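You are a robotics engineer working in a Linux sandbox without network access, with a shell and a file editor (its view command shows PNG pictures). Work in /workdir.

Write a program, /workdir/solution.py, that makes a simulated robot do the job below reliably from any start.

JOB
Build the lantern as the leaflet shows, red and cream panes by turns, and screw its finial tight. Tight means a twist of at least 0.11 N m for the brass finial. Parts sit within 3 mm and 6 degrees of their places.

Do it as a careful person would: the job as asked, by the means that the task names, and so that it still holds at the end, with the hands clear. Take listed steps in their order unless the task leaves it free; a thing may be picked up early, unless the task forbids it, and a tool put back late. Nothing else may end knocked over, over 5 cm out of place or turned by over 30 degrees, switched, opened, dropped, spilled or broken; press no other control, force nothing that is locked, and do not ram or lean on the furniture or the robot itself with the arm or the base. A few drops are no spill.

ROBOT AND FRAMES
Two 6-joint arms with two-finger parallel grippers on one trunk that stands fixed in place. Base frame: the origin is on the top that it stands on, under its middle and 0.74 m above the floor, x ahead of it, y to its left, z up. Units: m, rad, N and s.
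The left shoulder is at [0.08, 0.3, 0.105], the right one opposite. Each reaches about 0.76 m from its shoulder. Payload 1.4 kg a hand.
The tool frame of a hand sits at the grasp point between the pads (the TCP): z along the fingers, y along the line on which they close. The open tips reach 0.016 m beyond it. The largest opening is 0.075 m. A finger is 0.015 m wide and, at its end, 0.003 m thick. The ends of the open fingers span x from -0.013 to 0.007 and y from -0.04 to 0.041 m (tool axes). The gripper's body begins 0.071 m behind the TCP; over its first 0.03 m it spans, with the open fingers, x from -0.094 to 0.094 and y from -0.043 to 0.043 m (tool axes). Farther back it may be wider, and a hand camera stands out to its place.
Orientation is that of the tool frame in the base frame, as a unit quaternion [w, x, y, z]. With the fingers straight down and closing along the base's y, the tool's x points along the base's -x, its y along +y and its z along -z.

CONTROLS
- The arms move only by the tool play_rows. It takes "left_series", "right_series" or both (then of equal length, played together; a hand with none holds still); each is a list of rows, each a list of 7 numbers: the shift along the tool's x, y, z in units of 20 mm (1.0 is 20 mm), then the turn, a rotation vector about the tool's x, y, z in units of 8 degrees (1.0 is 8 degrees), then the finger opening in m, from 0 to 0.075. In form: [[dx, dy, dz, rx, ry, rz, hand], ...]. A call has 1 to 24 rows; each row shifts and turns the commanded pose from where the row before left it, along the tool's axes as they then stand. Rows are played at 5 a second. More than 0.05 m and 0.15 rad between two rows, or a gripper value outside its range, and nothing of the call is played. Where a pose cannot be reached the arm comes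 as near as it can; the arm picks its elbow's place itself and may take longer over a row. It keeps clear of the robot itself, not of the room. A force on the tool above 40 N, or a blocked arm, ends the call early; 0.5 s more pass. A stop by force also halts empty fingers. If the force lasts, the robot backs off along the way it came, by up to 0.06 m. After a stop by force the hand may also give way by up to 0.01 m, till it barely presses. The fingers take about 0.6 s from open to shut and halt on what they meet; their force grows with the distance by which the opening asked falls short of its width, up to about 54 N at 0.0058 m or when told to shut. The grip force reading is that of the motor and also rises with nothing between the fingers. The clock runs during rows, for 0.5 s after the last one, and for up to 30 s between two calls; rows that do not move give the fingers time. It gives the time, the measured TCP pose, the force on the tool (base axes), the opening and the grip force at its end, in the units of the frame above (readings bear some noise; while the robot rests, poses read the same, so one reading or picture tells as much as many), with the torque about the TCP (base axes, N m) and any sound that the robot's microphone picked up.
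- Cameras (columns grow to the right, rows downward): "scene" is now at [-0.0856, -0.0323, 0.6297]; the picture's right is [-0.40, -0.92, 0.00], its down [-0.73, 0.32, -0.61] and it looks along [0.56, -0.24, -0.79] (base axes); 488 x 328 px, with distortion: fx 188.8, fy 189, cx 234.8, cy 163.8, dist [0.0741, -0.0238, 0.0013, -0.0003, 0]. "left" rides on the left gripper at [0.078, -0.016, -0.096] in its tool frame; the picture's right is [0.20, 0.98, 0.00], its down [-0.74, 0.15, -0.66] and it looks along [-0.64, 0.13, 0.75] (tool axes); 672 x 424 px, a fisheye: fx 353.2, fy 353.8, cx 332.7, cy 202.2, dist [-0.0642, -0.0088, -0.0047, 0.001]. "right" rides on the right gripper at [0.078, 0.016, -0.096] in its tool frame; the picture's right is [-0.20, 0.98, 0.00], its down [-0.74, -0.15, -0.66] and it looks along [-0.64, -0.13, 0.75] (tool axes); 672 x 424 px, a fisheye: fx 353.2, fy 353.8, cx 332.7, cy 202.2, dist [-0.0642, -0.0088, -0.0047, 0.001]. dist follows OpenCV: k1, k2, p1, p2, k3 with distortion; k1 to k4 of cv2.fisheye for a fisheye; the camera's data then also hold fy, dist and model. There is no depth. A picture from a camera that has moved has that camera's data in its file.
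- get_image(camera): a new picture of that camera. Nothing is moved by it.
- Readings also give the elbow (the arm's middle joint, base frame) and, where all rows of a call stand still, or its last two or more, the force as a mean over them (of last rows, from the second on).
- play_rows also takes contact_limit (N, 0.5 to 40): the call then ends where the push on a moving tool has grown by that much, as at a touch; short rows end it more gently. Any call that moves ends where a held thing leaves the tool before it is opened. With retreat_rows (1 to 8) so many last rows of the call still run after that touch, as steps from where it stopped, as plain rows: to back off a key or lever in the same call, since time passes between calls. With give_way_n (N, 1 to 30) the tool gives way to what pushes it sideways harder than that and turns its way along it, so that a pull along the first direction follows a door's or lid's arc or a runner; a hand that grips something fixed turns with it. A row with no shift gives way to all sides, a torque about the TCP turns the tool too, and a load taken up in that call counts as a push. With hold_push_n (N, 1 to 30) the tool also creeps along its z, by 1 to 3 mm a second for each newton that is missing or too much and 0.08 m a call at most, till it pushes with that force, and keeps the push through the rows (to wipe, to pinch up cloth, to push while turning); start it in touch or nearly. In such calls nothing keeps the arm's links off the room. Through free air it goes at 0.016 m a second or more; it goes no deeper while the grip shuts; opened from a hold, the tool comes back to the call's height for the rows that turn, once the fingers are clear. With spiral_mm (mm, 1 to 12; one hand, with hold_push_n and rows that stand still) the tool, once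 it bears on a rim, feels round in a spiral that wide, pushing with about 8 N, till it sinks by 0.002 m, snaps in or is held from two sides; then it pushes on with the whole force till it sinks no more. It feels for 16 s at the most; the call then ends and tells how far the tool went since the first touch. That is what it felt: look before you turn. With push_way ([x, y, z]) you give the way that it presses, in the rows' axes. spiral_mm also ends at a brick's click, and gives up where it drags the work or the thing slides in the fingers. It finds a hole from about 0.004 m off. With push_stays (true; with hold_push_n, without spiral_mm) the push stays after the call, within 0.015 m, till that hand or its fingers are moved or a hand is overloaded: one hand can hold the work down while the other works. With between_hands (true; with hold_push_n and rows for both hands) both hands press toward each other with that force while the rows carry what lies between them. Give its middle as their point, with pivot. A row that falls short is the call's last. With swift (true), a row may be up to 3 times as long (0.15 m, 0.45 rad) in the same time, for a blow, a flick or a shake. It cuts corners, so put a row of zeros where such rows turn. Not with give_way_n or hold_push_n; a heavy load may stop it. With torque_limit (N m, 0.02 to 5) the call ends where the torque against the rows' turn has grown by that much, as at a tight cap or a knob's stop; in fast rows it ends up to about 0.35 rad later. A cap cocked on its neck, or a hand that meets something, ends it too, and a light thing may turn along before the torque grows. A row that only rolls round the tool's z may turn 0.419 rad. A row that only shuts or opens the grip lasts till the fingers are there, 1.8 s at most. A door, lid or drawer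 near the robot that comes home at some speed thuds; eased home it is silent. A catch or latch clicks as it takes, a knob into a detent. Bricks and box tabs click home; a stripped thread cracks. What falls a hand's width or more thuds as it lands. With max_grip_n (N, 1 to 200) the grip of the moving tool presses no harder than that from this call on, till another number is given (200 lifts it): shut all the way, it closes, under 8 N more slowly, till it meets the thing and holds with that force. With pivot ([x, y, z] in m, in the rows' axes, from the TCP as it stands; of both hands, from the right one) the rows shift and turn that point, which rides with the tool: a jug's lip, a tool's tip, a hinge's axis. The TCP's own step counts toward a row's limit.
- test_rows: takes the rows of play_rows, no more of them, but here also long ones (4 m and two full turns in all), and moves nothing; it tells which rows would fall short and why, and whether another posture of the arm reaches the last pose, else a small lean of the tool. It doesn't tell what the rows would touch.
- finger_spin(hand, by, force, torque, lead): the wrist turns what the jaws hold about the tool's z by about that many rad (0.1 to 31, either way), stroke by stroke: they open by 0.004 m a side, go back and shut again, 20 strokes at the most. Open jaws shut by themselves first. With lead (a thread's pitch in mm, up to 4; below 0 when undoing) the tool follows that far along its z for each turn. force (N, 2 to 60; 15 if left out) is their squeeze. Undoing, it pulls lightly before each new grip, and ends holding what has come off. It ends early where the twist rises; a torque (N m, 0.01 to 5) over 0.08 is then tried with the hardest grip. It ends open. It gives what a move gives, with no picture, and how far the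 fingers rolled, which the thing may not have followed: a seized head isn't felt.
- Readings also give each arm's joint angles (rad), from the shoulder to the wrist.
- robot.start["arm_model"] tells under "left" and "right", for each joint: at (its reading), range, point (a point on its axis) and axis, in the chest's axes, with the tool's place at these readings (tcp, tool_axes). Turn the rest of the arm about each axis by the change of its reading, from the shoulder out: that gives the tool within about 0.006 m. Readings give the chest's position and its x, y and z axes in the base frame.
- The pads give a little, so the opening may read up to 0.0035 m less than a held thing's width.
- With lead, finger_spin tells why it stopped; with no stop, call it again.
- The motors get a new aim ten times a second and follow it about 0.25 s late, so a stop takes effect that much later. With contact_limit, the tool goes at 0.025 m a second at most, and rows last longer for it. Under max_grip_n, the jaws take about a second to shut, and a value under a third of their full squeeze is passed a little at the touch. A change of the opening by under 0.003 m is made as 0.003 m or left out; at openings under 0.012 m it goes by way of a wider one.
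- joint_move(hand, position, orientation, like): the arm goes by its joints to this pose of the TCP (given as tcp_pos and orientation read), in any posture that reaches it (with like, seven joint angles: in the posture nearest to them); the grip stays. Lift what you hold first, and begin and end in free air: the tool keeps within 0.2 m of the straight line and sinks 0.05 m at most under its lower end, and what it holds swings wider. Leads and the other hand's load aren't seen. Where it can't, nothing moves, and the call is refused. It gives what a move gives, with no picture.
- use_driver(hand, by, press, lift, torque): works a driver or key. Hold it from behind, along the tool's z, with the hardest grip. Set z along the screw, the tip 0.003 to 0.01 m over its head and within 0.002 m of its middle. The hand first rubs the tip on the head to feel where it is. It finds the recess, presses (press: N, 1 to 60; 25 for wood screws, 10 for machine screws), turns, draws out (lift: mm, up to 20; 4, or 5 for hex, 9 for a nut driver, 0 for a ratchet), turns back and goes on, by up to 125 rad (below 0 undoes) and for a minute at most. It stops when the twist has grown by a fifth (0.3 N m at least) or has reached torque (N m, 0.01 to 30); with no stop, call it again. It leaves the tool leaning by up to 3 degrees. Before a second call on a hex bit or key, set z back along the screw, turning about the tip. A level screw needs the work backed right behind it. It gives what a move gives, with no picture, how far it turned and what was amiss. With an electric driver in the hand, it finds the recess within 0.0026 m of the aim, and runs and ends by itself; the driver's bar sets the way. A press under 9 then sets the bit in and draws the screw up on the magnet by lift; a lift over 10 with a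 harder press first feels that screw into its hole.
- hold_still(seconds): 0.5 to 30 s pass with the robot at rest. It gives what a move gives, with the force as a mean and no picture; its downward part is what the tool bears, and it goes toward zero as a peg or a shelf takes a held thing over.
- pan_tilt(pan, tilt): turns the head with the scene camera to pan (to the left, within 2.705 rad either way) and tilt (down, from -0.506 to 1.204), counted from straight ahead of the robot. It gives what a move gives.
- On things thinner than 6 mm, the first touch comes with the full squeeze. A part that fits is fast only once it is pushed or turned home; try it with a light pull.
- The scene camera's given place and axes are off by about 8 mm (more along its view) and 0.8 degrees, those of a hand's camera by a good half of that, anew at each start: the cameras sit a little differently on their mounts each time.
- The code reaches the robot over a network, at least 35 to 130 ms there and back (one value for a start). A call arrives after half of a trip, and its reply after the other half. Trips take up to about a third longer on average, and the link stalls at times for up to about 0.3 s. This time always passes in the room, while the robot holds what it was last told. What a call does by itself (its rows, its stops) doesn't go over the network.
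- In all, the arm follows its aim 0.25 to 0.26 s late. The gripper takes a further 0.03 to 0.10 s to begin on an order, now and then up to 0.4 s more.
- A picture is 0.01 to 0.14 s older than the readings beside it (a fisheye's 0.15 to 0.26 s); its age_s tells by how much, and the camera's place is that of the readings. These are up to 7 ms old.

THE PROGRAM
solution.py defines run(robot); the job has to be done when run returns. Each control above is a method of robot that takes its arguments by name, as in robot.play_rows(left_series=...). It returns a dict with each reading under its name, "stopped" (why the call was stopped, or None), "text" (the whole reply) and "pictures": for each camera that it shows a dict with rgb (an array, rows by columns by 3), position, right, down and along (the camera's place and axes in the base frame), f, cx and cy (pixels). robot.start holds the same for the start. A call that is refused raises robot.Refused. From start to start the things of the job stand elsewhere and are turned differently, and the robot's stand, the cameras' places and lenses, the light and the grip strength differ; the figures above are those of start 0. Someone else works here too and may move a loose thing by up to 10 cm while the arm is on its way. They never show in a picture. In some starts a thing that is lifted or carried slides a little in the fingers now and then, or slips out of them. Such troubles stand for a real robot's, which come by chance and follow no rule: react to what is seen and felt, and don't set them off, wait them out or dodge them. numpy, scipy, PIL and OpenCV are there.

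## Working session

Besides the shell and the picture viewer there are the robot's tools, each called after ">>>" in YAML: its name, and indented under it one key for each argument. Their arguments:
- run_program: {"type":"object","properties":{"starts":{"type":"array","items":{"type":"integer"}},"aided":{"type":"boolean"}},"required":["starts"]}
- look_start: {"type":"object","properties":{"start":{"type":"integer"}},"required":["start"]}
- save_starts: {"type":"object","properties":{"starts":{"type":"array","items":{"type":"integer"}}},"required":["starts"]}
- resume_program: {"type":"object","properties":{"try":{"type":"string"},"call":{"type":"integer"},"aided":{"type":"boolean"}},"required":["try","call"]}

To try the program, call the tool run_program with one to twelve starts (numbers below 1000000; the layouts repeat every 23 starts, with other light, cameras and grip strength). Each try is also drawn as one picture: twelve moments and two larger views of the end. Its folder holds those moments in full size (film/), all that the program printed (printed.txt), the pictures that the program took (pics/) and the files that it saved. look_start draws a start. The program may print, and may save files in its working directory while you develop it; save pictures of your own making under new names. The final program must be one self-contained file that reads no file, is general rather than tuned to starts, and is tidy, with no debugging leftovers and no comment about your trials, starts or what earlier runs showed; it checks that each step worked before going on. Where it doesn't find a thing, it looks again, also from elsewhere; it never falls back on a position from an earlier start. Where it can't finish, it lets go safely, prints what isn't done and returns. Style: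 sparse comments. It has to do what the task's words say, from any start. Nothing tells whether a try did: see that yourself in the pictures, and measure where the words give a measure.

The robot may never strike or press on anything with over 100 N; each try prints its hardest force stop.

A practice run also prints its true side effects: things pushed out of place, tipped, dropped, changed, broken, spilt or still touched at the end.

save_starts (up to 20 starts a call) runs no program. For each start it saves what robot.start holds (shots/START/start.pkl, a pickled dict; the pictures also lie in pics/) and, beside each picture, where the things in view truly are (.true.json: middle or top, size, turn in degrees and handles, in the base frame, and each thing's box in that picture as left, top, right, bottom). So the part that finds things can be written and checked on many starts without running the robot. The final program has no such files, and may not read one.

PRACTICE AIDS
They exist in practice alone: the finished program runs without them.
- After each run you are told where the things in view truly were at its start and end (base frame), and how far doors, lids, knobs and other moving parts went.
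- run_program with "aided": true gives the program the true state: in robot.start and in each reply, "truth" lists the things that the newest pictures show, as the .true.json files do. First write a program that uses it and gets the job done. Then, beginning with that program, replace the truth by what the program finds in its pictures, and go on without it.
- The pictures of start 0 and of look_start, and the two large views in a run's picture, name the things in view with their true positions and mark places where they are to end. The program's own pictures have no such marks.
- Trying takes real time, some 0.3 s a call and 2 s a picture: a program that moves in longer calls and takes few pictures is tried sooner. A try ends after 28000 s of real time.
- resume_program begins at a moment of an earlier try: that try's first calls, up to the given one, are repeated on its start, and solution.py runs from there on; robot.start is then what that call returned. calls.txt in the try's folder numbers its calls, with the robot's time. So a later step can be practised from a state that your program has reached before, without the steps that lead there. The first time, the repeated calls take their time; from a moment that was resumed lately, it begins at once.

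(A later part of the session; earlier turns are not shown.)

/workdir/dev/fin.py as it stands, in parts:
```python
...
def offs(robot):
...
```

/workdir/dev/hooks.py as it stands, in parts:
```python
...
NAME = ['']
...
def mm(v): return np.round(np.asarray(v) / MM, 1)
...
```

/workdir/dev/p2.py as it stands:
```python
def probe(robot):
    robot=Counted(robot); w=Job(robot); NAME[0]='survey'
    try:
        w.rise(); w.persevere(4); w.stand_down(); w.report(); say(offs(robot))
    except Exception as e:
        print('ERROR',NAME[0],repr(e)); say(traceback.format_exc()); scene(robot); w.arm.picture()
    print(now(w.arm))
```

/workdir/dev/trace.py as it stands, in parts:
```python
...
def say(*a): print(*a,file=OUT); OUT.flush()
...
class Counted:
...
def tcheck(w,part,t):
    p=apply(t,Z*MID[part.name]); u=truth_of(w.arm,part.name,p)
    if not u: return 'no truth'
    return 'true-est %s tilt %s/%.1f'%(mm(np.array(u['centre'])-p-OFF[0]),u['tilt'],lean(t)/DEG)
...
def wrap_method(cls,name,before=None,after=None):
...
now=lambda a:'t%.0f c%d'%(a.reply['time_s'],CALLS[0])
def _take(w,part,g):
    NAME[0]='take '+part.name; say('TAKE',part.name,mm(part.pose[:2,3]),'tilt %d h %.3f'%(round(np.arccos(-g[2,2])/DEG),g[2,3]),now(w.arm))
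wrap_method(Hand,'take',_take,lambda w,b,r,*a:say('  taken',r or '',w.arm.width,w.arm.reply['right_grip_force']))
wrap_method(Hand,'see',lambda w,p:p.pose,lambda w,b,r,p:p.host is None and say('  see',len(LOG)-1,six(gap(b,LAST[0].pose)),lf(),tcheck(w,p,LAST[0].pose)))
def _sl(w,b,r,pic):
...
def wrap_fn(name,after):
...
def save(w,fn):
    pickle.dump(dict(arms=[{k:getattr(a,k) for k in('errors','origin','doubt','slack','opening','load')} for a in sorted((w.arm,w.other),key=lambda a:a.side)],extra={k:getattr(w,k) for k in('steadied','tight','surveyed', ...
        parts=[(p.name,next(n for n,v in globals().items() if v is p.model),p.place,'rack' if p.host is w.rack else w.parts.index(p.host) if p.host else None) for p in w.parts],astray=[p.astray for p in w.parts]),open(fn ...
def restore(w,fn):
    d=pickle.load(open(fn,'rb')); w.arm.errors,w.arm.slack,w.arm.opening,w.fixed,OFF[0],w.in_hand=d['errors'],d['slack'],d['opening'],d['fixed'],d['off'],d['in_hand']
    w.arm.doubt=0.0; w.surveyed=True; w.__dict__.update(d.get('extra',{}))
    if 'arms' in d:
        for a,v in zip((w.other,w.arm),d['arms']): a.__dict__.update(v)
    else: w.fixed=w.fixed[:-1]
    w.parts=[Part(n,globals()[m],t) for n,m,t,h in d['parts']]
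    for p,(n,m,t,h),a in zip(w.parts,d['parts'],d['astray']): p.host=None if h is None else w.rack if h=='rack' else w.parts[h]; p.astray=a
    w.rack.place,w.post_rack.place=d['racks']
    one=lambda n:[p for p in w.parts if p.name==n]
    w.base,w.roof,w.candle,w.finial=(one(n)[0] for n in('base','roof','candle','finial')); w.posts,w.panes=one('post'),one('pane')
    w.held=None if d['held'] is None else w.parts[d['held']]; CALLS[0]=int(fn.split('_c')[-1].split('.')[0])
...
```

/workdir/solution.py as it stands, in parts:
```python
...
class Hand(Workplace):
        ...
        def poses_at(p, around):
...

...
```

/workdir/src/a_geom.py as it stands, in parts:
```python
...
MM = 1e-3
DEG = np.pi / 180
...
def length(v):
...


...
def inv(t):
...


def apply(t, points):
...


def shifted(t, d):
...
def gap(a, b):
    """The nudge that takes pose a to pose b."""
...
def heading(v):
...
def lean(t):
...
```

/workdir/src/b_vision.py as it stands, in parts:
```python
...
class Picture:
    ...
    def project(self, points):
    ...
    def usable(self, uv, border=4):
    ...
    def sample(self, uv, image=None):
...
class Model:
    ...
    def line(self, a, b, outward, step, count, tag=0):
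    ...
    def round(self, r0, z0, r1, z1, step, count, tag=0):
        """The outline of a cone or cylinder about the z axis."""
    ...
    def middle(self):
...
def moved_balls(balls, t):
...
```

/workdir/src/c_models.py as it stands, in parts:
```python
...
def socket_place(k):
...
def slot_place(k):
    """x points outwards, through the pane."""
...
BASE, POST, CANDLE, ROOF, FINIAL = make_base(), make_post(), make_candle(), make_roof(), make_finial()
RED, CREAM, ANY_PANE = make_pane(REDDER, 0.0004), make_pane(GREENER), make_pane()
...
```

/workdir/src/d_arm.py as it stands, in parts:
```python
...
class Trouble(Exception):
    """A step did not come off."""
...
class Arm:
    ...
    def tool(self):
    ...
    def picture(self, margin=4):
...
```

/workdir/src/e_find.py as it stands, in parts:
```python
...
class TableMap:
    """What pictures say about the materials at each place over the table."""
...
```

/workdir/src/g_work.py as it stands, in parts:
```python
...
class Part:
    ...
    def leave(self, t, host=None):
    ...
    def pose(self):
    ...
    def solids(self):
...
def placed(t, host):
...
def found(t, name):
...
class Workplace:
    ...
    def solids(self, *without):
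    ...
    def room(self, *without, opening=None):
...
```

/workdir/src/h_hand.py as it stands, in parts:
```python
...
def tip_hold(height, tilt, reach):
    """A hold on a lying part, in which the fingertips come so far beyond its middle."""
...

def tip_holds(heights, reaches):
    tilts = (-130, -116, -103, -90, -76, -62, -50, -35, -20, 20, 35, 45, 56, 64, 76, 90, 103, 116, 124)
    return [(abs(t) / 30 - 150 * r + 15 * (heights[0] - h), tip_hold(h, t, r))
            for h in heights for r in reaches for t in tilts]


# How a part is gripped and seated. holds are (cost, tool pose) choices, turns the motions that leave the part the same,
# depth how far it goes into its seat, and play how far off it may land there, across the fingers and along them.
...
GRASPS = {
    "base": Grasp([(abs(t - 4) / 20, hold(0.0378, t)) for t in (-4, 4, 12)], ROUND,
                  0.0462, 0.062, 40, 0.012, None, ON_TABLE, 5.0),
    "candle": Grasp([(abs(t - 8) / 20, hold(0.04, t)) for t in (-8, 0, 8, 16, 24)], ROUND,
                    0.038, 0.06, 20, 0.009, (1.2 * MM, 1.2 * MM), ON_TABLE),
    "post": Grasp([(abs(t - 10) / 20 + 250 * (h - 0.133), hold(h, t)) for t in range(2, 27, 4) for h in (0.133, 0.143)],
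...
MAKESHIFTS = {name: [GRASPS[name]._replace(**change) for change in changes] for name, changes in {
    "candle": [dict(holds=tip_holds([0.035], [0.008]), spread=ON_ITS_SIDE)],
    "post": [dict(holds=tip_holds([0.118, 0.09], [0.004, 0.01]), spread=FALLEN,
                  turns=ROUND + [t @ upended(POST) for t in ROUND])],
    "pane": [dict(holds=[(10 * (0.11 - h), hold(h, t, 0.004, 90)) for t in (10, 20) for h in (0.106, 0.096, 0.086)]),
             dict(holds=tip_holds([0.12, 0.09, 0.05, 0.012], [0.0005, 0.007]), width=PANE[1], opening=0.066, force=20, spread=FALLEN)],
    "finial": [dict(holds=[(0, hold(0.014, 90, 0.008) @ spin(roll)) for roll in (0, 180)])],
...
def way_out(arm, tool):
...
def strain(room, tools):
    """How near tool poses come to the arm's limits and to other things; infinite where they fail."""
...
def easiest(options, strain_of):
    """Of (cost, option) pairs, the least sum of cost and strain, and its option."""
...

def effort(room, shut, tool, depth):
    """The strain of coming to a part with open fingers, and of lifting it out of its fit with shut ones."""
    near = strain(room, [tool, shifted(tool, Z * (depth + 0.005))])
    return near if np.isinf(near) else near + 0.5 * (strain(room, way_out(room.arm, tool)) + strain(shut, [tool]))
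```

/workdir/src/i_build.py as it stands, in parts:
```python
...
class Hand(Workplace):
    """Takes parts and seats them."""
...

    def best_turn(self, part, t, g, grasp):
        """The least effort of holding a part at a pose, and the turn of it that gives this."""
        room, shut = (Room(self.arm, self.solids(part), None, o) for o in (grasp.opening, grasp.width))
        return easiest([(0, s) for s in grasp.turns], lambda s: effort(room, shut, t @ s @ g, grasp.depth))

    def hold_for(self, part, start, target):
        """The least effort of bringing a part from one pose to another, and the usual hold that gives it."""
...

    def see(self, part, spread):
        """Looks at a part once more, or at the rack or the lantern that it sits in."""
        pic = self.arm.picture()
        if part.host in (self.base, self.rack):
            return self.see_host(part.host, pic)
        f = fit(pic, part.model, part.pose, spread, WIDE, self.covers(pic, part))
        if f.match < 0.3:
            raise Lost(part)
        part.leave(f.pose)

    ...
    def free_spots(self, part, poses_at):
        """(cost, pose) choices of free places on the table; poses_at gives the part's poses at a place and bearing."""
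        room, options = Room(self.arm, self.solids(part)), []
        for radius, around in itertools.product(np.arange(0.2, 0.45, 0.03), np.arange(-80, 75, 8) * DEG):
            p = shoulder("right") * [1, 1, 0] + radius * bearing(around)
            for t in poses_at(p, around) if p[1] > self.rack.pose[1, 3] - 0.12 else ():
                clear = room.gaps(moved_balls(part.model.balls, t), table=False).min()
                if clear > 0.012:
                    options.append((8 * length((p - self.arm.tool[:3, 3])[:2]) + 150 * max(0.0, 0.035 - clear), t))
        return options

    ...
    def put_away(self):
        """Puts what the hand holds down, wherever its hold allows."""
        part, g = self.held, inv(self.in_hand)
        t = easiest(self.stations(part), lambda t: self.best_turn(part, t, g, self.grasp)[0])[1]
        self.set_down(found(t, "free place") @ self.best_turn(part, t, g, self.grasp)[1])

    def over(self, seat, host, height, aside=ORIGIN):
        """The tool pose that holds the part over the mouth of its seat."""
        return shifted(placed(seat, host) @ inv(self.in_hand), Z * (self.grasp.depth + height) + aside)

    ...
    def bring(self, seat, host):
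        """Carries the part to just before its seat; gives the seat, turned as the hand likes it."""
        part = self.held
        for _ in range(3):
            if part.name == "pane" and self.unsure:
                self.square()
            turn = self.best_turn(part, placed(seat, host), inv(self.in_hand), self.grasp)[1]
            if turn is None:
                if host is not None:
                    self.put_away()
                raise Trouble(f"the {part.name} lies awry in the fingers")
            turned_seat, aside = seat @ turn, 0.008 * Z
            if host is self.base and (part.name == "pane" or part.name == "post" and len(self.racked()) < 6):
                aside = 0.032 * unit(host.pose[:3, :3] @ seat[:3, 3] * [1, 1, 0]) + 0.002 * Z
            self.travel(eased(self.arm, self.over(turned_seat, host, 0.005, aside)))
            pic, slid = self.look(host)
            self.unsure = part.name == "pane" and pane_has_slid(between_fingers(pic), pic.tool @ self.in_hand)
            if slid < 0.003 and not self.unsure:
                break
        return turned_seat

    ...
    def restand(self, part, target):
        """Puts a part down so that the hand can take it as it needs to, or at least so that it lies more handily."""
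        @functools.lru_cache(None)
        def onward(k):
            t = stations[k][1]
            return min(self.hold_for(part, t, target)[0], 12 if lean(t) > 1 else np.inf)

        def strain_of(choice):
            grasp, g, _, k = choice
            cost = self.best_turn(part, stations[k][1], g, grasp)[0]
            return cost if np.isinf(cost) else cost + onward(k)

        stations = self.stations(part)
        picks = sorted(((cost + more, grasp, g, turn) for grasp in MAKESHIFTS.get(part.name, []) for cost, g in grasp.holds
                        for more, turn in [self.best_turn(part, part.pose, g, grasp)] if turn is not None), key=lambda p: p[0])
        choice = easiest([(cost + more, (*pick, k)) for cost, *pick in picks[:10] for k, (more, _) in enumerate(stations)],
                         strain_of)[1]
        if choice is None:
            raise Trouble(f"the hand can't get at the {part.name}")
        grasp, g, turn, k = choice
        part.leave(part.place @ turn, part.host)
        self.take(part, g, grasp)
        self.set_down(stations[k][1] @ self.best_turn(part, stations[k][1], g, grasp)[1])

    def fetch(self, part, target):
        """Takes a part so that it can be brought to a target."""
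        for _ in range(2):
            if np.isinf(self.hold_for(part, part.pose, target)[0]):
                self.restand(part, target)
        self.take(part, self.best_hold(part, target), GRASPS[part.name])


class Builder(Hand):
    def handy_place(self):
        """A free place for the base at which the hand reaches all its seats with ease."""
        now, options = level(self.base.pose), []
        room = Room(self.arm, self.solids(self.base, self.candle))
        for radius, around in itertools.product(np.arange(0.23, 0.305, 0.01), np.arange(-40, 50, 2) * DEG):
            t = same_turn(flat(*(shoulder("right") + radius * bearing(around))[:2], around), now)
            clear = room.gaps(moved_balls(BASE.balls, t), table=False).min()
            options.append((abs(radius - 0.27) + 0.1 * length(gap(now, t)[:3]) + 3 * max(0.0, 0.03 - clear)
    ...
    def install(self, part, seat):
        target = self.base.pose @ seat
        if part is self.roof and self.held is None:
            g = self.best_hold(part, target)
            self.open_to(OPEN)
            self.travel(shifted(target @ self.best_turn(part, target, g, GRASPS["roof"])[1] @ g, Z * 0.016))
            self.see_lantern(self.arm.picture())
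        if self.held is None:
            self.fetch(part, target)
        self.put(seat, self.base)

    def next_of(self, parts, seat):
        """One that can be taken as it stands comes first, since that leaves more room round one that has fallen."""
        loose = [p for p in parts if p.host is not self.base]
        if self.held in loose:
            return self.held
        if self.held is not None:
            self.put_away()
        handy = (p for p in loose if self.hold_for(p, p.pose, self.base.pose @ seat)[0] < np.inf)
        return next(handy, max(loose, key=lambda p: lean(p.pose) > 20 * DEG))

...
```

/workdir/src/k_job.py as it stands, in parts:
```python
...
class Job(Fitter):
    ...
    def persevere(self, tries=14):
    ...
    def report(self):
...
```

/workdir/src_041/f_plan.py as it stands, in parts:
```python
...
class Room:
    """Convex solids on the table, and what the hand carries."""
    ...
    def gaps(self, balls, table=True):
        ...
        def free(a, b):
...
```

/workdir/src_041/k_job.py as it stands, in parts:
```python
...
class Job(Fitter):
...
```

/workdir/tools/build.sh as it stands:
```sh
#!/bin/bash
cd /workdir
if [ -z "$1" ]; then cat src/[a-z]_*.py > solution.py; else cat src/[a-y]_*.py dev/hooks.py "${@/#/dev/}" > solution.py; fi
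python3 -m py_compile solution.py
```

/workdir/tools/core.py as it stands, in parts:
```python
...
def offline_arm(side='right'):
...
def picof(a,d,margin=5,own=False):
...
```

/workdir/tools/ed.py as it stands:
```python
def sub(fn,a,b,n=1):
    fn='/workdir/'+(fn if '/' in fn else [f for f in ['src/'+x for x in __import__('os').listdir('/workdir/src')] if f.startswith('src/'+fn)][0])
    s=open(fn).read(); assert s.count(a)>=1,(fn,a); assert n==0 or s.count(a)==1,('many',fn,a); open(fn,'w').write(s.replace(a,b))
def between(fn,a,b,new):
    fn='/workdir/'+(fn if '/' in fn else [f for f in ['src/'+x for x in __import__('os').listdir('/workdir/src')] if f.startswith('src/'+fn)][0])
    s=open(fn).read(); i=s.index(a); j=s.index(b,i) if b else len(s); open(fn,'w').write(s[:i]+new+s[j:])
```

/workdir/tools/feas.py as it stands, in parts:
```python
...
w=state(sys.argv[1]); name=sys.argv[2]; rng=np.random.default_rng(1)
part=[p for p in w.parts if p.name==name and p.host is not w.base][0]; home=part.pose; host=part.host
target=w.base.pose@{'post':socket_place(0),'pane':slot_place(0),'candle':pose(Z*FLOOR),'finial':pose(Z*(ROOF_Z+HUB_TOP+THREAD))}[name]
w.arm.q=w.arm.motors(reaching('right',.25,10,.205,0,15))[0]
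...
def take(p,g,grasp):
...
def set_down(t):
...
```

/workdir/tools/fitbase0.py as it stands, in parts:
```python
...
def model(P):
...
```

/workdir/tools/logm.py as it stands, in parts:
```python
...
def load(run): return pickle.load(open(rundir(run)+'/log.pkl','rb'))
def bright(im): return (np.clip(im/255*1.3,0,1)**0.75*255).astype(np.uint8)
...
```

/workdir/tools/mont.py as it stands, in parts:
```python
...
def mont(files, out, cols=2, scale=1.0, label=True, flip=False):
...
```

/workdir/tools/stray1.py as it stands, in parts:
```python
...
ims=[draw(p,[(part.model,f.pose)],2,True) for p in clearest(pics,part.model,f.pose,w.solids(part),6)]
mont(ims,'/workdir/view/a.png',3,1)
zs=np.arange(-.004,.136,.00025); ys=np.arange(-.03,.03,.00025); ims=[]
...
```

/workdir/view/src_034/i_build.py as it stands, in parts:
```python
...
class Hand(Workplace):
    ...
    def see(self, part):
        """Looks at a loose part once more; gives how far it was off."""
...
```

```bash
cd /workdir; python3 - <<'E'
import sys; sys.path.insert(0,'tools')
from ed import *
between('h_',"def tip_holds(","# How a part is gripped",'''def tip_holds(model, heights, reaches):
    """Those at all angles in which the part stays clear of the palm."""
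    tilts = (-130, -116, -103, -90, -76, -62, -50, -35, -20, 20, 35, 45, 56, 64, 76, 90, 103, 116, 124)
    holds = [(abs(t) / 30 - 150 * r + 15 * (heights[0] - h), tip_hold(h, t, r)) for h in heights for r in reaches for t in tilts]
    return [(cost, g) for cost, g in holds if moved_balls(model.balls, inv(g))[:, 2].min() > -0.048]


''')
sub('h_',"tip_holds([0.12,","tip_holds(RED, [0.12,")
sub('h_',"tip_holds([0.118,","tip_holds(POST, [0.118,")
sub('h_',"tip_holds([0.035]","tip_holds(CANDLE, [0.035]")
between('h_',"def effort(",None,'''class Reach:
    """How hard it is for the hand to hold a part with one grasp."""

    def __init__(self, arm, solids, grasp):
        self.arm, self.grasp = arm, grasp
        self.open, self.shut = (Room(arm, solids, None, opening) for opening in (grasp.opening, grasp.width))

    def effort(self, tool):
        """The strain of coming to the part with open fingers, and of lifting it out of its fit with shut ones."""
        near = strain(self.open, [tool, shifted(tool, Z * (self.grasp.depth + 0.005))])
        return near if np.isinf(near) else near + 0.5 * (strain(self.open, way_out(self.arm, tool)) + strain(self.shut, [tool]))

    def turn(self, t, g):
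        """The least effort of a hold on the part at a pose, and the turn of the part that gives it."""
        return easiest([(0, s) for s in self.grasp.turns], lambda s: self.effort(t @ s @ g))

    def holds_at(self, t):
        """The (cost, hold) choices that work at a pose."""
        holds = [(cost + self.turn(t, g)[0], g) for cost, g in self.grasp.holds]
        return [(cost, g) for cost, g in holds if cost < np.inf]

    def hold(self, start, target):
        """The easiest tool pose, in the part's axes, that takes it from one pose to another; or None."""
        def both_ends(g):
            cost = self.turn(start, g)[0]
            return cost if np.isinf(cost) else cost + self.turn(target, g)[0]

        g = easiest(self.grasp.holds, both_ends)[1]
        return g if g is None else self.turn(start, g)[1] @ g
''')
between('i_',"    def best_turn(self","    def see(self",'''    def reach(self, part, grasp=None):
        return Reach(self.arm, self.solids(part), grasp or GRASPS[part.name])

    def best_hold(self, part, target):
        g = self.reach(part).hold(part.pose, target)
        if g is None:
            raise Trouble(f"the hand can't get at the {part.name}")
        return g

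''')
between('i_',"        part, g = self.held, inv(self.in_hand)\n        t = easiest(self.stations","    def over(",'''        reach, g = self.reach(self.held, self.grasp), inv(self.in_hand)
        t = easiest(self.stations(self.held), lambda t: reach.turn(t, g)[0])[1]
        self.set_down(found(t, "free place") @ reach.turn(t, g)[1])

''')
sub('i_',"self.best_turn(part, placed(seat, host), inv(self.in_hand), self.grasp)[1]","self.reach(part, self.grasp).turn(placed(seat, host), inv(self.in_hand))[1]")
between('i_',"        @functools.lru_cache(None)\n        def onward","class Builder",'''        @functools.lru_cache(None)
        def onward(k):
            t = stations[k][1]
            return min(easiest(holds, lambda g: usual.turn(t, g)[0])[0], 15 if lean(t) > 1 else np.inf)

        def strain_of(choice):
            reach, g, k = choice
            cost = reach.turn(stations[k][1], g)[0]
            return cost if np.isinf(cost) else cost + onward(k)

        usual, stations = self.reach(part), self.stations(part)
        holds = usual.holds_at(target)
        picks = sorted(((cost, reach, g) for reach in (self.reach(part, grasp) for grasp in MAKESHIFTS.get(part.name, ()))
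                        for cost, g in reach.holds_at(part.pose)), key=lambda pick: pick[0])
        choice = holds and easiest([(cost + more, (reach, g, k)) for cost, reach, g in picks[:10]
                                    for k, (more, _) in enumerate(stations)], strain_of)[1]
        if not choice:
            raise Trouble(f"the hand can't get at the {part.name}")
        reach, g, k = choice
        part.leave(part.place @ reach.turn(part.pose, g)[1], part.host)
        self.take(part, g, reach.grasp)
        self.set_down(stations[k][1] @ reach.turn(stations[k][1], g)[1])

    def fetch(self, part, target):
        """Takes a part so that it can be brought to a target."""
        for _ in range(2):
            if self.reach(part).hold(part.pose, target) is None:
                self.restand(part, target)
        self.take(part, self.best_hold(part, target), GRASPS[part.name])


''')
sub('i_','self.best_turn(part, target, g, GRASPS["roof"])[1]','self.reach(part).turn(target, g)[1]')
sub('i_',"if self.hold_for(p, p.pose, self.base.pose @ seat)[0] < np.inf)","if self.reach(p).hold(p.pose, self.base.pose @ seat) is not None)")
sub('i_',"np.arange(0.2, 0.45, 0.03), np.arange(-80, 75, 8) * DEG","np.arange(0.2, 0.45, 0.035), np.arange(-80, 75, 8) * DEG")
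sub('tools/feas.py',"'post':socket_place(0),'pane':slot_place(0)","'post':free(socket_place),'pane':free(slot_place)")
sub('tools/feas.py',"target=w.base","free=lambda f:[f(k) for k in range(6) if not any(p.host is w.base and length(gap(p.place,f(k))[:3])<.01 for p in w.parts)][0] if f is slot_place or name=='post' else None\ntarget=w.base")
E
grep -n "hold_for\|best_turn" src/*; cd tools; (timeout 550 python3 feas.py /workdir/runs/041_start2/state_c105.pkl post 12 > /tmp/f1.txt 2>&1 &  timeout 550 python3 feas.py /workdir/runs/041_start2/state_c378.pkl pane 12 > /tmp/f2.txt 2>&1; wait); cat /tmp/f1.txt /tmp/f2.txt
```

```text
ok [140.  38.  20.] dir   76 clear 3 [h118 t-50 w13] up(218,-16) [h133 t+14 w13] 28s
ok [174. -26.   6.] dir   42 clear 12 [h90 t+56 w13] up(218,-16) [h133 t+14 w13] 18s
ok [171. -31.   6.] dir -157 clear 25 [h118 t-50 w13] up(218,-16) [h133 t+14 w13] 23s
ok [201.  62.  20.] dir  -75 clear 0 [h118 t-50 w13] up(218,-16) [h133 t+14 w13] 25s
ok [  55. -129.    6.] dir  104 clear 70 [h118 t+56 w13] up(218,-16) [h133 t+14 w13] 26s
ok [258. -47.  20.] dir  114 clear 0 [h118 t+56 w13] up(218,-16) [h133 t+14 w13] 24s
ok [228.  -9.  20.] dir -112 clear 0 [h118 t+90 w13] up(218,-16) [h133 t+14 w13] 23s
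ok [177. -20.   6.] dir -124 clear 3 [h90 t+64 w13] up(218,-16) [h133 t+14 w13] 24s
ok [237. -65.  20.] dir -123 clear 0 [h118 t-62 w13] up(218,-16) [h133 t+14 w13] 32s
ok [188.  37.  20.] dir -121 clear 0 [h118 t+90 w13] up(218,-16) [h133 t+14 w13] 22s
ok [159. -82.   6.] dir   36 clear 38 [h118 t+64 w13] up(218,-16) [h133 t+14 w13] 8s
ok [190.  -2.  20.] dir -136 clear 0 [h118 t+64 w13] up(218,-16) [h133 t+14 w13] 9s
12 12
FAIL [ 209. -320.   17.] dir  161 clear 0 [h90 t-103 w52] lie(180,-141) [h120 t-116 w52] lie(180,-141) 36s
ok [ 255. -340.   17.] dir -150 clear 0 [h120 t-50 w52] up(267,-474) [h114 t+15 w5] 9s
ok [ 243. -384.   17.] dir  134 clear 0 [h120 t-50 w52] up(267,-474) [h114 t+15 w5] 15s
ok [ 240. -390.   17.] dir  -63 clear 0 [h120 t+64 w52] up(172,-134) [h114 t+15 w5] 19s
ok [ 125. -488.    2.] dir  -94 clear 45 [h120 t+56 w52] up(172,-134) [h114 t+15 w5] 19s
FAIL [ 246. -379.   17.] dir  -34 clear 0 [h12 t+90 w52] lie(56,-101) [h50 t+64 w52] lie(56,-101) 34s
ok [ 281. -369.   17.] dir  -71 clear 0 [h120 t+56 w52] up(172,-134) [h114 t+15 w5] 15s
FAIL [ 307. -424.   17.] dir  -44 clear 0 [h90 t+90 w52] lie(56,-101) [h50 t+64 w52] lie(56,-101) 33s
FAIL [ 257. -322.   17.] dir  -45 clear 0 2s
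ok [ 269. -371.   17.] dir -108 clear 0 [h120 t+64 w52] up(172,-134) [h114 t+15 w5] 39s
ok [ 228. -441.   17.] dir  142 clear 0 [h50 t-50 w52] up(172,-134) [h114 t+15 w5] 11s
ok [ 259. -361.   17.] dir  -53 clear 0 [h120 t+64 w52] up(172,-134) [h114 t+15 w5] 12s
8 12
```

```bash
cd /workdir/tools; cat > topv.py <<'E'
from st import *
ims=[]
for run in sys.argv[1:]:
    L=load(run); a=offline_arm(); err=[d for d in L if d['name']!='survey' and d['cam']=='right'][0]['errors']; a.errors=err
    pics=[picof(a,d,6) for d in L[:13]]; T=TableMap(pics); pts=np.dstack([T.grid,np.zeros(T.SIZE)]).astype(np.float32)
    S=[np.where(p.usable(p.project(pts))[...,None],p.sample(p.project(pts)),np.nan) for p in pics]
    im=np.nan_to_num(np.nanmedian(S,0)); im=np.ascontiguousarray(bright(im[::-1,::-1,::-1])); im=cv2.resize(im,None,fx=1.7,fy=1.7)
    for y in np.arange(-.7,.31,.1):
        u=int((T.SIZE[1]-1-(y+.8)/.003)*1.7); cv2.line(im,(u,0),(u,8),(0,255,255)); cv2.putText(im,'%.1f'%y,(u-12,20),0,.35,(0,255,255))
    for x in np.arange(0,.7,.1):
        v=int((T.SIZE[0]-1-(x+.08)/.003)*1.7); cv2.line(im,(0,v),(8,v),(0,255,255)); cv2.putText(im,'%.1f'%x,(10,v+4),0,.35,(0,255,255))
    cv2.putText(im,run,(300,40),0,.5,(0,255,255)); ims.append(im)
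mont(ims,'/workdir/view/a.png',2,1)
E
python3 topv.py 041.2 041.17 040.15 034.11 2>&1 | grep -v Warn | tail -3
```

```text
  im=np.nan_to_num(np.nanmedian(S,0)); im=np.ascontiguousarray(bright(im[::-1,::-1,::-1])); im=cv2.resize(im,None,fx=1.7,fy=1.7)
```

View /workdir/view/a.png

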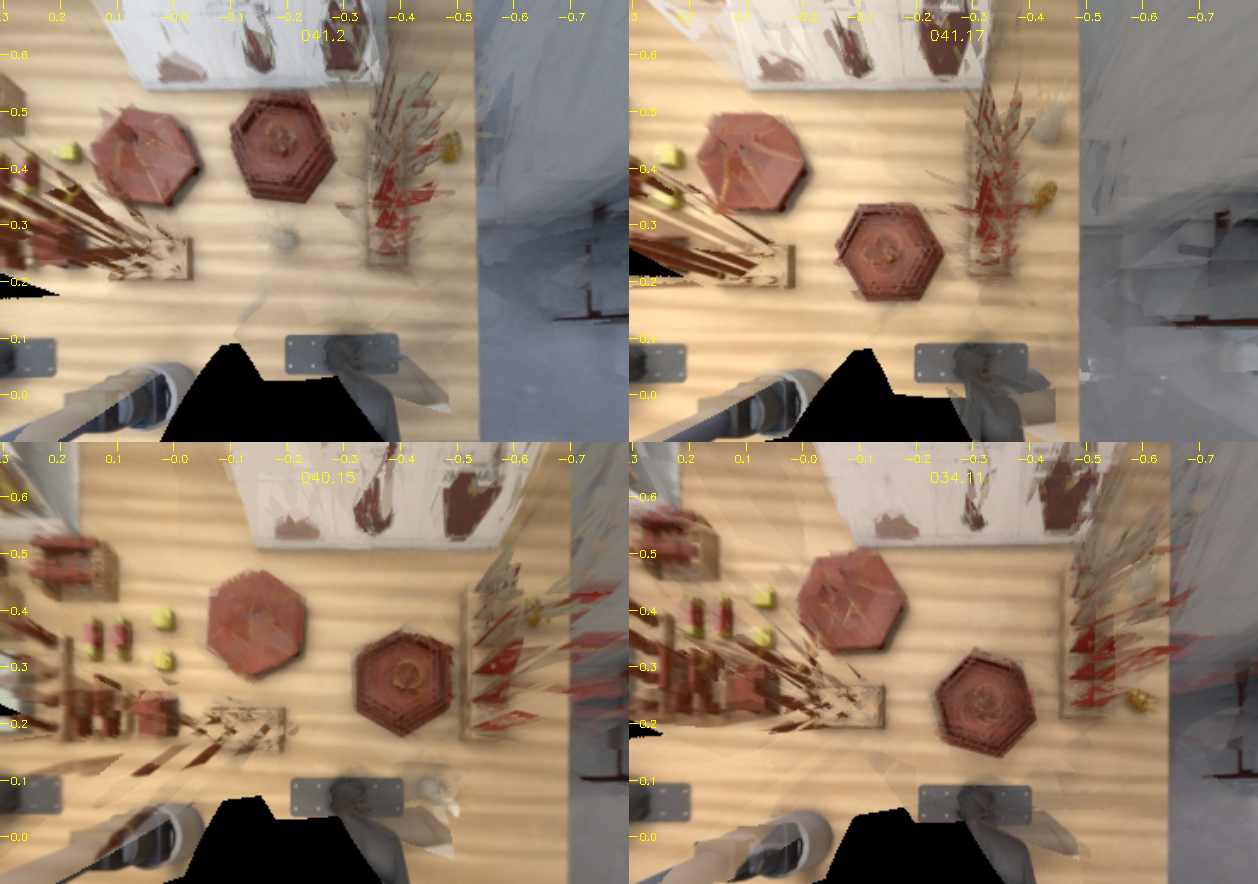

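```bash
cd /workdir; python3 - <<'E'
import sys; sys.path.insert(0,'tools')
from ed import *
between('i_',"            for t in poses_at(p, around) if","        return options",'''            outwards = self.rack.pose[1, 3] - p[1]
            cost = 8 * length((p - self.arm.tool[:3, 3])[:2]) + 40 * max(0.0, outwards)
            for t in poses_at(p, around) if outwards < 0.11 else ():
                clear = room.gaps(moved_balls(part.model.balls, t), table=False).min()
                if clear > 0.012:
                    options.append((cost + 150 * max(0.0, 0.035 - clear), t))
''')
between('i_',"        @functools.lru_cache(None)\n        def onward","        def strain_of",'''        @functools.lru_cache(None)
        def onward(k):
            t = stations[k][1]
            cost = easiest(holds, lambda g: usual.turn(t, g)[0])[0]
            if lean(t) < 1 or cost < np.inf:
                return cost
            return 8 + reaches[-1].turn(t, tip_hold(2 * part.model.middle[2] - 0.012, 56, 0.0))[0]

''')
between('i_',"        picks = sorted(((cost, reach, g)","        choice = holds and",'''        reaches = [self.reach(part, grasp) for grasp in MAKESHIFTS.get(part.name, ())]
        picks = sorted(((cost, reach, g) for reach in reaches for cost, g in reach.holds_at(part.pose)), key=lambda p: p[0])
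''')
sub('dev/trace.py',"def _take(w,part,g):","def _take(w,part,g,grasp):")
sub('dev/trace.py',"'tilt %d h %.3f'%(round(np.arccos(-g[2,2])/DEG),g[2,3])","'tilt %d h %.3f w %.0f lean %.0f'%(round(np.arccos(np.clip(-g[2,2],-1,1))/DEG*np.sign(-g[2,0] or 1)),g[2,3],grasp.width/MM,lean(part.pose)/DEG)")
sub('dev/trace.py',"wrap_method(Hand,'see',lambda w,p:p.pose,lambda w,b,r,p:","wrap_method(Hand,'see',lambda w,p,s:p.pose,lambda w,b,r,p,s:")
sub('dev/trace.py',"'planned_hold','unsure')","'planned_hold','unsure')},grasp=next(((n,k) for n in GRASPS for k,g in enumerate([GRASPS[n]]+MAKESHIFTS.get(n,[])) if g is w.grasp),None),zz={")
sub('dev/trace.py',"    w.rack.place,w.post_rack.place=d['racks']\n","    w.rack.place,w.post_rack.place=d['racks']\n    if d.get('grasp'): n,k=d['grasp']; w.grasp=([GRASPS[n]]+MAKESHIFTS.get(n,[]))[k]\n")
open('dev/trace.py','a').write('''
wrap_method(Hand,'set_down',lambda w,t:(NAME.__setitem__(0,'set '+w.held.name),say(' SET',mm(t[:3,3]),'lean %.0f yaw %.0f'%(lean(t)/DEG,heading(t[:3,0] if lean(t)<1 else t[:3,2])/DEG),now(w.arm)),w.held)[2],lambda w,b,r,t:say('  set',r or '',tcheck(w,b,b.pose),now(w.arm)))
wrap_fn('refine',lambda f,pics,model,t,o:say('   refine',len(pics),mm(apply(t,model.middle)),'->',mm(apply(f.pose,model.middle)),'lean %.1f %.2f/%d'%(lean(f.pose)/DEG,f.match,f.seen)))
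wrap_fn('stands_straight',lambda r,pics,t,o:r or say('! not straight',mm(t[:3,3]),pics[0].index))
wrap_method(Job,'scour',lambda w,p,pics:say('  scour',p.name,pics[0].index,pics[-1].index))
''')
E
cat > dev/drop.py <<'E'
DROP=[None]
_ga=Counted.__getattr__
def _ga2(s,n):
    g=_ga(s,n)
    if n!='play_rows' or DROP[0] is None: return g
    def h(**k):
        rows=k['right_series']; at,width=DROP[0]
        if at>len(rows)-4 and len(rows)==24: DROP[0]=(max(at-24,0),width); return g(**k)
        at=max(0,min(at,len(rows)-4)); DROP[0]=None; say('! DROP at row',at,'of',len(rows))
        rows=rows[:at]+[r[:6]+[width+.012] for r in rows[at:at+2]]+[[0.]*6+[width+.012]]*3+[[0.]*6+[0.]]*5
        g(right_series=rows[:-8]+rows[-8:-7]); o=dict(g(right_series=rows[-7:])); o['stopped']='dropped'; return o
    return h
Counted.__getattr__=_ga2
PLAN={}
_bring=Hand.bring
def _dbring(w,seat,host):
    if host is not None and PLAN.get(w.held.name):
        at=PLAN[w.held.name].pop(0)
        if at is not None: DROP[0]=(at,w.grasp.width)
    return _bring(w,seat,host)
Hand.bring=_dbring
E
cat > dev/p17.py <<'E'
def probe(robot):
    robot=Counted(robot); w=Job(robot); NAME[0]='survey'
    x=[t for t in robot.start['truth'] if t['name']=='lantern base'][0]['centre'][0]
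    if x<.3: PLAN.update(candle=[5],post=[3,None,None,5,None,None,8])
    else: PLAN.update(pane=[3,None,None,5,None,None,7])
    if x<.3:
        def fin(w): raise SystemExit
        _fill=Job.fill
        def fill(w,parts,seats):
            if parts[0].name=='pane': raise KeyError('stop')
            return _fill(w,parts,seats)
        Job.fill=fill
    else: Job.fit_finial=lambda w:None
    try:
        w.persevere(9); w.report(); say(offs(robot))
    except Exception as e:
        print('ERROR',NAME[0],repr(e)); say(traceback.format_exc()); say(offs(robot)); w.arm.picture()
    print(now(w.arm))
E
sed -i 's/w.rise(); w.persevere/w.persevere/' dev/p2.py; cd tools; timeout 550 python3 feas.py /workdir/runs/041_start2/state_c378.pkl pane 9; cd ..; tools/build.sh trace.py fin.py drop.py p17.py; python3 -c "
import pickle; d=pickle.load(open('shots/2/start.pkl','rb')); print(d.keys())"; cat shots/2/pics/*scene*.true.json | head -c 600
```

```text
ok [ 209. -320.   17.] dir  161 clear 0 [h90 t-103 w52] lie(201,-441) [h120 t+56 w52] up(172,-134) [h114 t+15 w5] 11s
ok [ 255. -340.   17.] dir -150 clear 0 [h120 t-50 w52] up(467,-119) [h114 t+15 w5] 3s
ok [ 243. -384.   17.] dir  134 clear 0 [h120 t-50 w52] up(467,-119) [h114 t+15 w5] 4s
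ok [ 240. -390.   17.] dir  -63 clear 0 [h120 t+64 w52] up(172,-134) [h114 t+15 w5] 5s
ok [ 125. -488.    2.] dir  -94 clear 45 [h120 t+56 w52] up(172,-134) [h114 t+15 w5] 5s
ok [ 246. -379.   17.] dir  -34 clear 0 [h12 t+90 w52] lie(201,-441) [h120 t+56 w52] up(172,-134) [h114 t+15 w5] 11s
ok [ 281. -369.   17.] dir  -71 clear 0 [h120 t+56 w52] up(172,-134) [h114 t+15 w5] 4s
ok [ 307. -424.   17.] dir  -44 clear 0 [h90 t+90 w52] lie(201,-441) [h120 t+56 w52] up(172,-134) [h114 t+15 w5] 9s
FAIL [ 257. -322.   17.] dir  -45 clear 0 1s
8 9
dict_keys(['stopped', 'text', 'time_s', 'left_tcp_pos', 'left_orientation', 'left_contact_force', 'left_torque', 'left_gripper_width', 'left_grip_force', 'left_joint angles', 'left_elbow', 'right_tcp_pos', 'right_orientation', 'right_contact_force', 'right_torque', 'right_gripper_width', 'right_grip_force', 'right_joint angles', 'right_elbow', 'chest position', 'chest axes', 'head pan, tilt', 'pictures', 'arm_model'])
{"time_s": 0.0, "things": [{"name": "lantern base", "centre": [0.409, -0.203, 0.016], "size": [0.184, 0.159, 0.031], "yaw": 83.0, "tilt": 0, "foot_top_z": [0.0, 0.031], "box": [247, 148, 291, 181]}, {"name": "electric candle", "centre": [0.261, -0.203, 0.033], "size": [0.038, 0.038, 0.066], "yaw": -155.0, "tilt": 0, "foot_top_z": [0.0, 0.066], "box": [272, 185, 284, 200]}, {"name": "lantern post", "centre": [0.207, 0.069, 0.075], "size": [0.013, 0.013, 0.146], "yaw": -90.0, "tilt": 0, "foot_top_z": [0.002, 0.148], "box": [197, 194, 206, 216]}, {"name": "red silk pane", "centre": [0.227, -0.382
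```

>>> run_program:
  starts: [17,2]
  aided: true

```text
start 17: the program ran to its end; ended at 596 s after 305 calls; force stops 0; side effects: none; picture: runs/043_start17/film.png
truly, at the start (base frame, m): lantern base middle [0.249, -0.163, 0.016], turned 31.0 degrees; electric candle middle [0.462, -0.433, 0.033], turned 30.0 degrees; lantern post middle [0.207, 0.119, 0.075], turned -90.0 degrees; red silk pane middle [0.227, -0.332, 0.069], turned -90.0 degrees; lantern post middle [0.207, 0.073, 0.075], turned -90.0 degrees; cream silk pane middle [0.362, -0.332, 0.069], turned -90.0 degrees; lantern post middle [0.207, 0.027, 0.075], turned -90.0 degrees; red silk pane middle [0.276, -0.332, 0.069], turned -90.0 degrees; lantern post middle [0.253, 0.119, 0.075], turned -90.0 degrees; cream silk pane middle [0.407, -0.332, 0.069], turned -90.0 degrees; lantern post middle [0.253, 0.073, 0.075], turned -90.0 degrees; red silk pane middle [0.32, -0.332, 0.069], turned -90.0 degrees; lantern post middle [0.253, 0.027, 0.075], turned -90.0 degrees; cream silk pane middle [0.452, -0.332, 0.069], turned -90.0 degrees; lantern roof middle [0.398, 0.068, 0.034], turned -92.0 degrees; brass finial middle [0.337, -0.423, 0.012], turned 57.0 degrees
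truly, at the end (base frame, m): lantern base middle [0.249, -0.163, 0.016], turned 31.0 degrees; lantern post middle [0.207, 0.119, 0.075], turned -90.0 degrees; red silk pane middle [0.227, -0.332, 0.069], turned -90.0 degrees; lantern post middle [0.207, 0.073, 0.075], turned -90.0 degrees; cream silk pane middle [0.362, -0.332, 0.069], turned -90.0 degrees; lantern post middle [0.207, 0.027, 0.075], turned -90.0 degrees; red silk pane middle [0.276, -0.332, 0.069], turned -90.0 degrees; lantern post middle [0.253, 0.119, 0.075], turned -90.0 degrees; cream silk pane middle [0.407, -0.332, 0.069], turned -90.0 degrees; lantern post middle [0.253, 0.073, 0.075], turned -90.0 degrees; red silk pane middle [0.32, -0.332, 0.069], turned -90.0 degrees; lantern post middle [0.253, 0.027, 0.075], turned -90.0 degrees; cream silk pane middle [0.452, -0.332, 0.069], turned -90.0 degrees; lantern roof middle [0.398, 0.068, 0.034], turned -92.0 degrees; brass finial middle [0.335, -0.425, 0.012], turned 60.0 degrees; model leg middle [0.223, 0.398, 0.033], turned -90.0 degrees
Setback: the candle is not where it was.
Setback: the candle is not where it was.
Setback: the candle is not where it was.
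Setback: the candle is not where it was.
Setback: the candle is not where it was.
Setback: the candle is not where it was.
Setback: the candle is not where it was.
Setback: the candle is not where it was.
Setback: the candle is not where it was.
Not done: 1 x roof not fitted, 1 x candle not fitted, 1 x finial not fitted, 6 x post not fitted, 6 x pane not fitted, finial not tight.
t578 c305

start 2: the program ran to its end; ended at 1498 s after 876 calls; force stops 0; side effects: none; picture: runs/043_start2/film.png
truly, at the start (base frame, m): lantern base middle [0.409, -0.203, 0.016], turned 83.0 degrees; electric candle middle [0.261, -0.203, 0.033], turned -155.0 degrees; lantern post middle [0.207, 0.069, 0.075], turned -90.0 degrees; red silk pane middle [0.227, -0.382, 0.069], turned -90.0 degrees; lantern post middle [0.207, 0.023, 0.075], turned -90.0 degrees; cream silk pane middle [0.362, -0.382, 0.069], turned -90.0 degrees; lantern post middle [0.207, -0.023, 0.075], turned -90.0 degrees; red silk pane middle [0.272, -0.382, 0.069], turned -90.0 degrees; lantern post middle [0.253, 0.069, 0.075], turned -90.0 degrees; cream silk pane middle [0.407, -0.382, 0.069], turned -90.0 degrees; lantern post middle [0.253, 0.023, 0.075], turned -90.0 degrees; red silk pane middle [0.317, -0.382, 0.069], turned -90.0 degrees; lantern post middle [0.253, -0.023, 0.075], turned -90.0 degrees; cream silk pane middle [0.452, -0.382, 0.069], turned -90.0 degrees; lantern roof middle [0.399, 0.027, 0.034], turned -99.0 degrees; brass finial middle [0.412, -0.493, 0.012], turned -87.0 degrees
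truly, at the end (base frame, m): lantern base middle [0.3, -0.217, 0.016], turned 79.0 degrees; electric candle middle [0.299, -0.217, 0.051], turned 179.0 degrees; lantern post middle [0.286, -0.287, 0.092], turned -177.0 degrees; red silk pane middle [0.137, -0.169, 0.003], turned -114.0 degrees; lantern post middle [0.354, -0.264, 0.092], turned -145.0 degrees; cream silk pane middle [0.362, -0.382, 0.069], turned -90.0 degrees; lantern post middle [0.367, -0.193, 0.092], turned -132.0 degrees; red silk pane middle [0.341, -0.17, 0.084], turned -41.0 degrees; lantern post middle [0.231, -0.24, 0.092], turned -130.0 degrees; cream silk pane middle [0.407, -0.382, 0.069], turned -90.0 degrees; lantern post middle [0.246, -0.17, 0.092], turned -116.0 degrees; red silk pane middle [0.319, -0.275, 0.084], turned 19.0 degrees; lantern post middle [0.313, -0.146, 0.092], turned -116.0 degrees; cream silk pane middle [0.452, -0.382, 0.069], turned -90.0 degrees; lantern roof middle [0.399, 0.027, 0.034], turned -99.0 degrees; brass finial middle [0.412, -0.493, 0.012], turned -87.0 degrees
Setback: the pane is not where it was.
Setback: the pane is not where it was.
Setback: the pane is not where it was.
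Setback: the pane is not where it was.
Setback: the pane is not where it was.
Setback: the pane is not where it was.
Setback: the pane is not where it was.
Setback: the pane is not where it was.
Setback: the pane is not where it was.
Not done: 1 x roof not fitted, 1 x finial not fitted, 4 x pane not fitted, finial not tight.
t1497 c876
```

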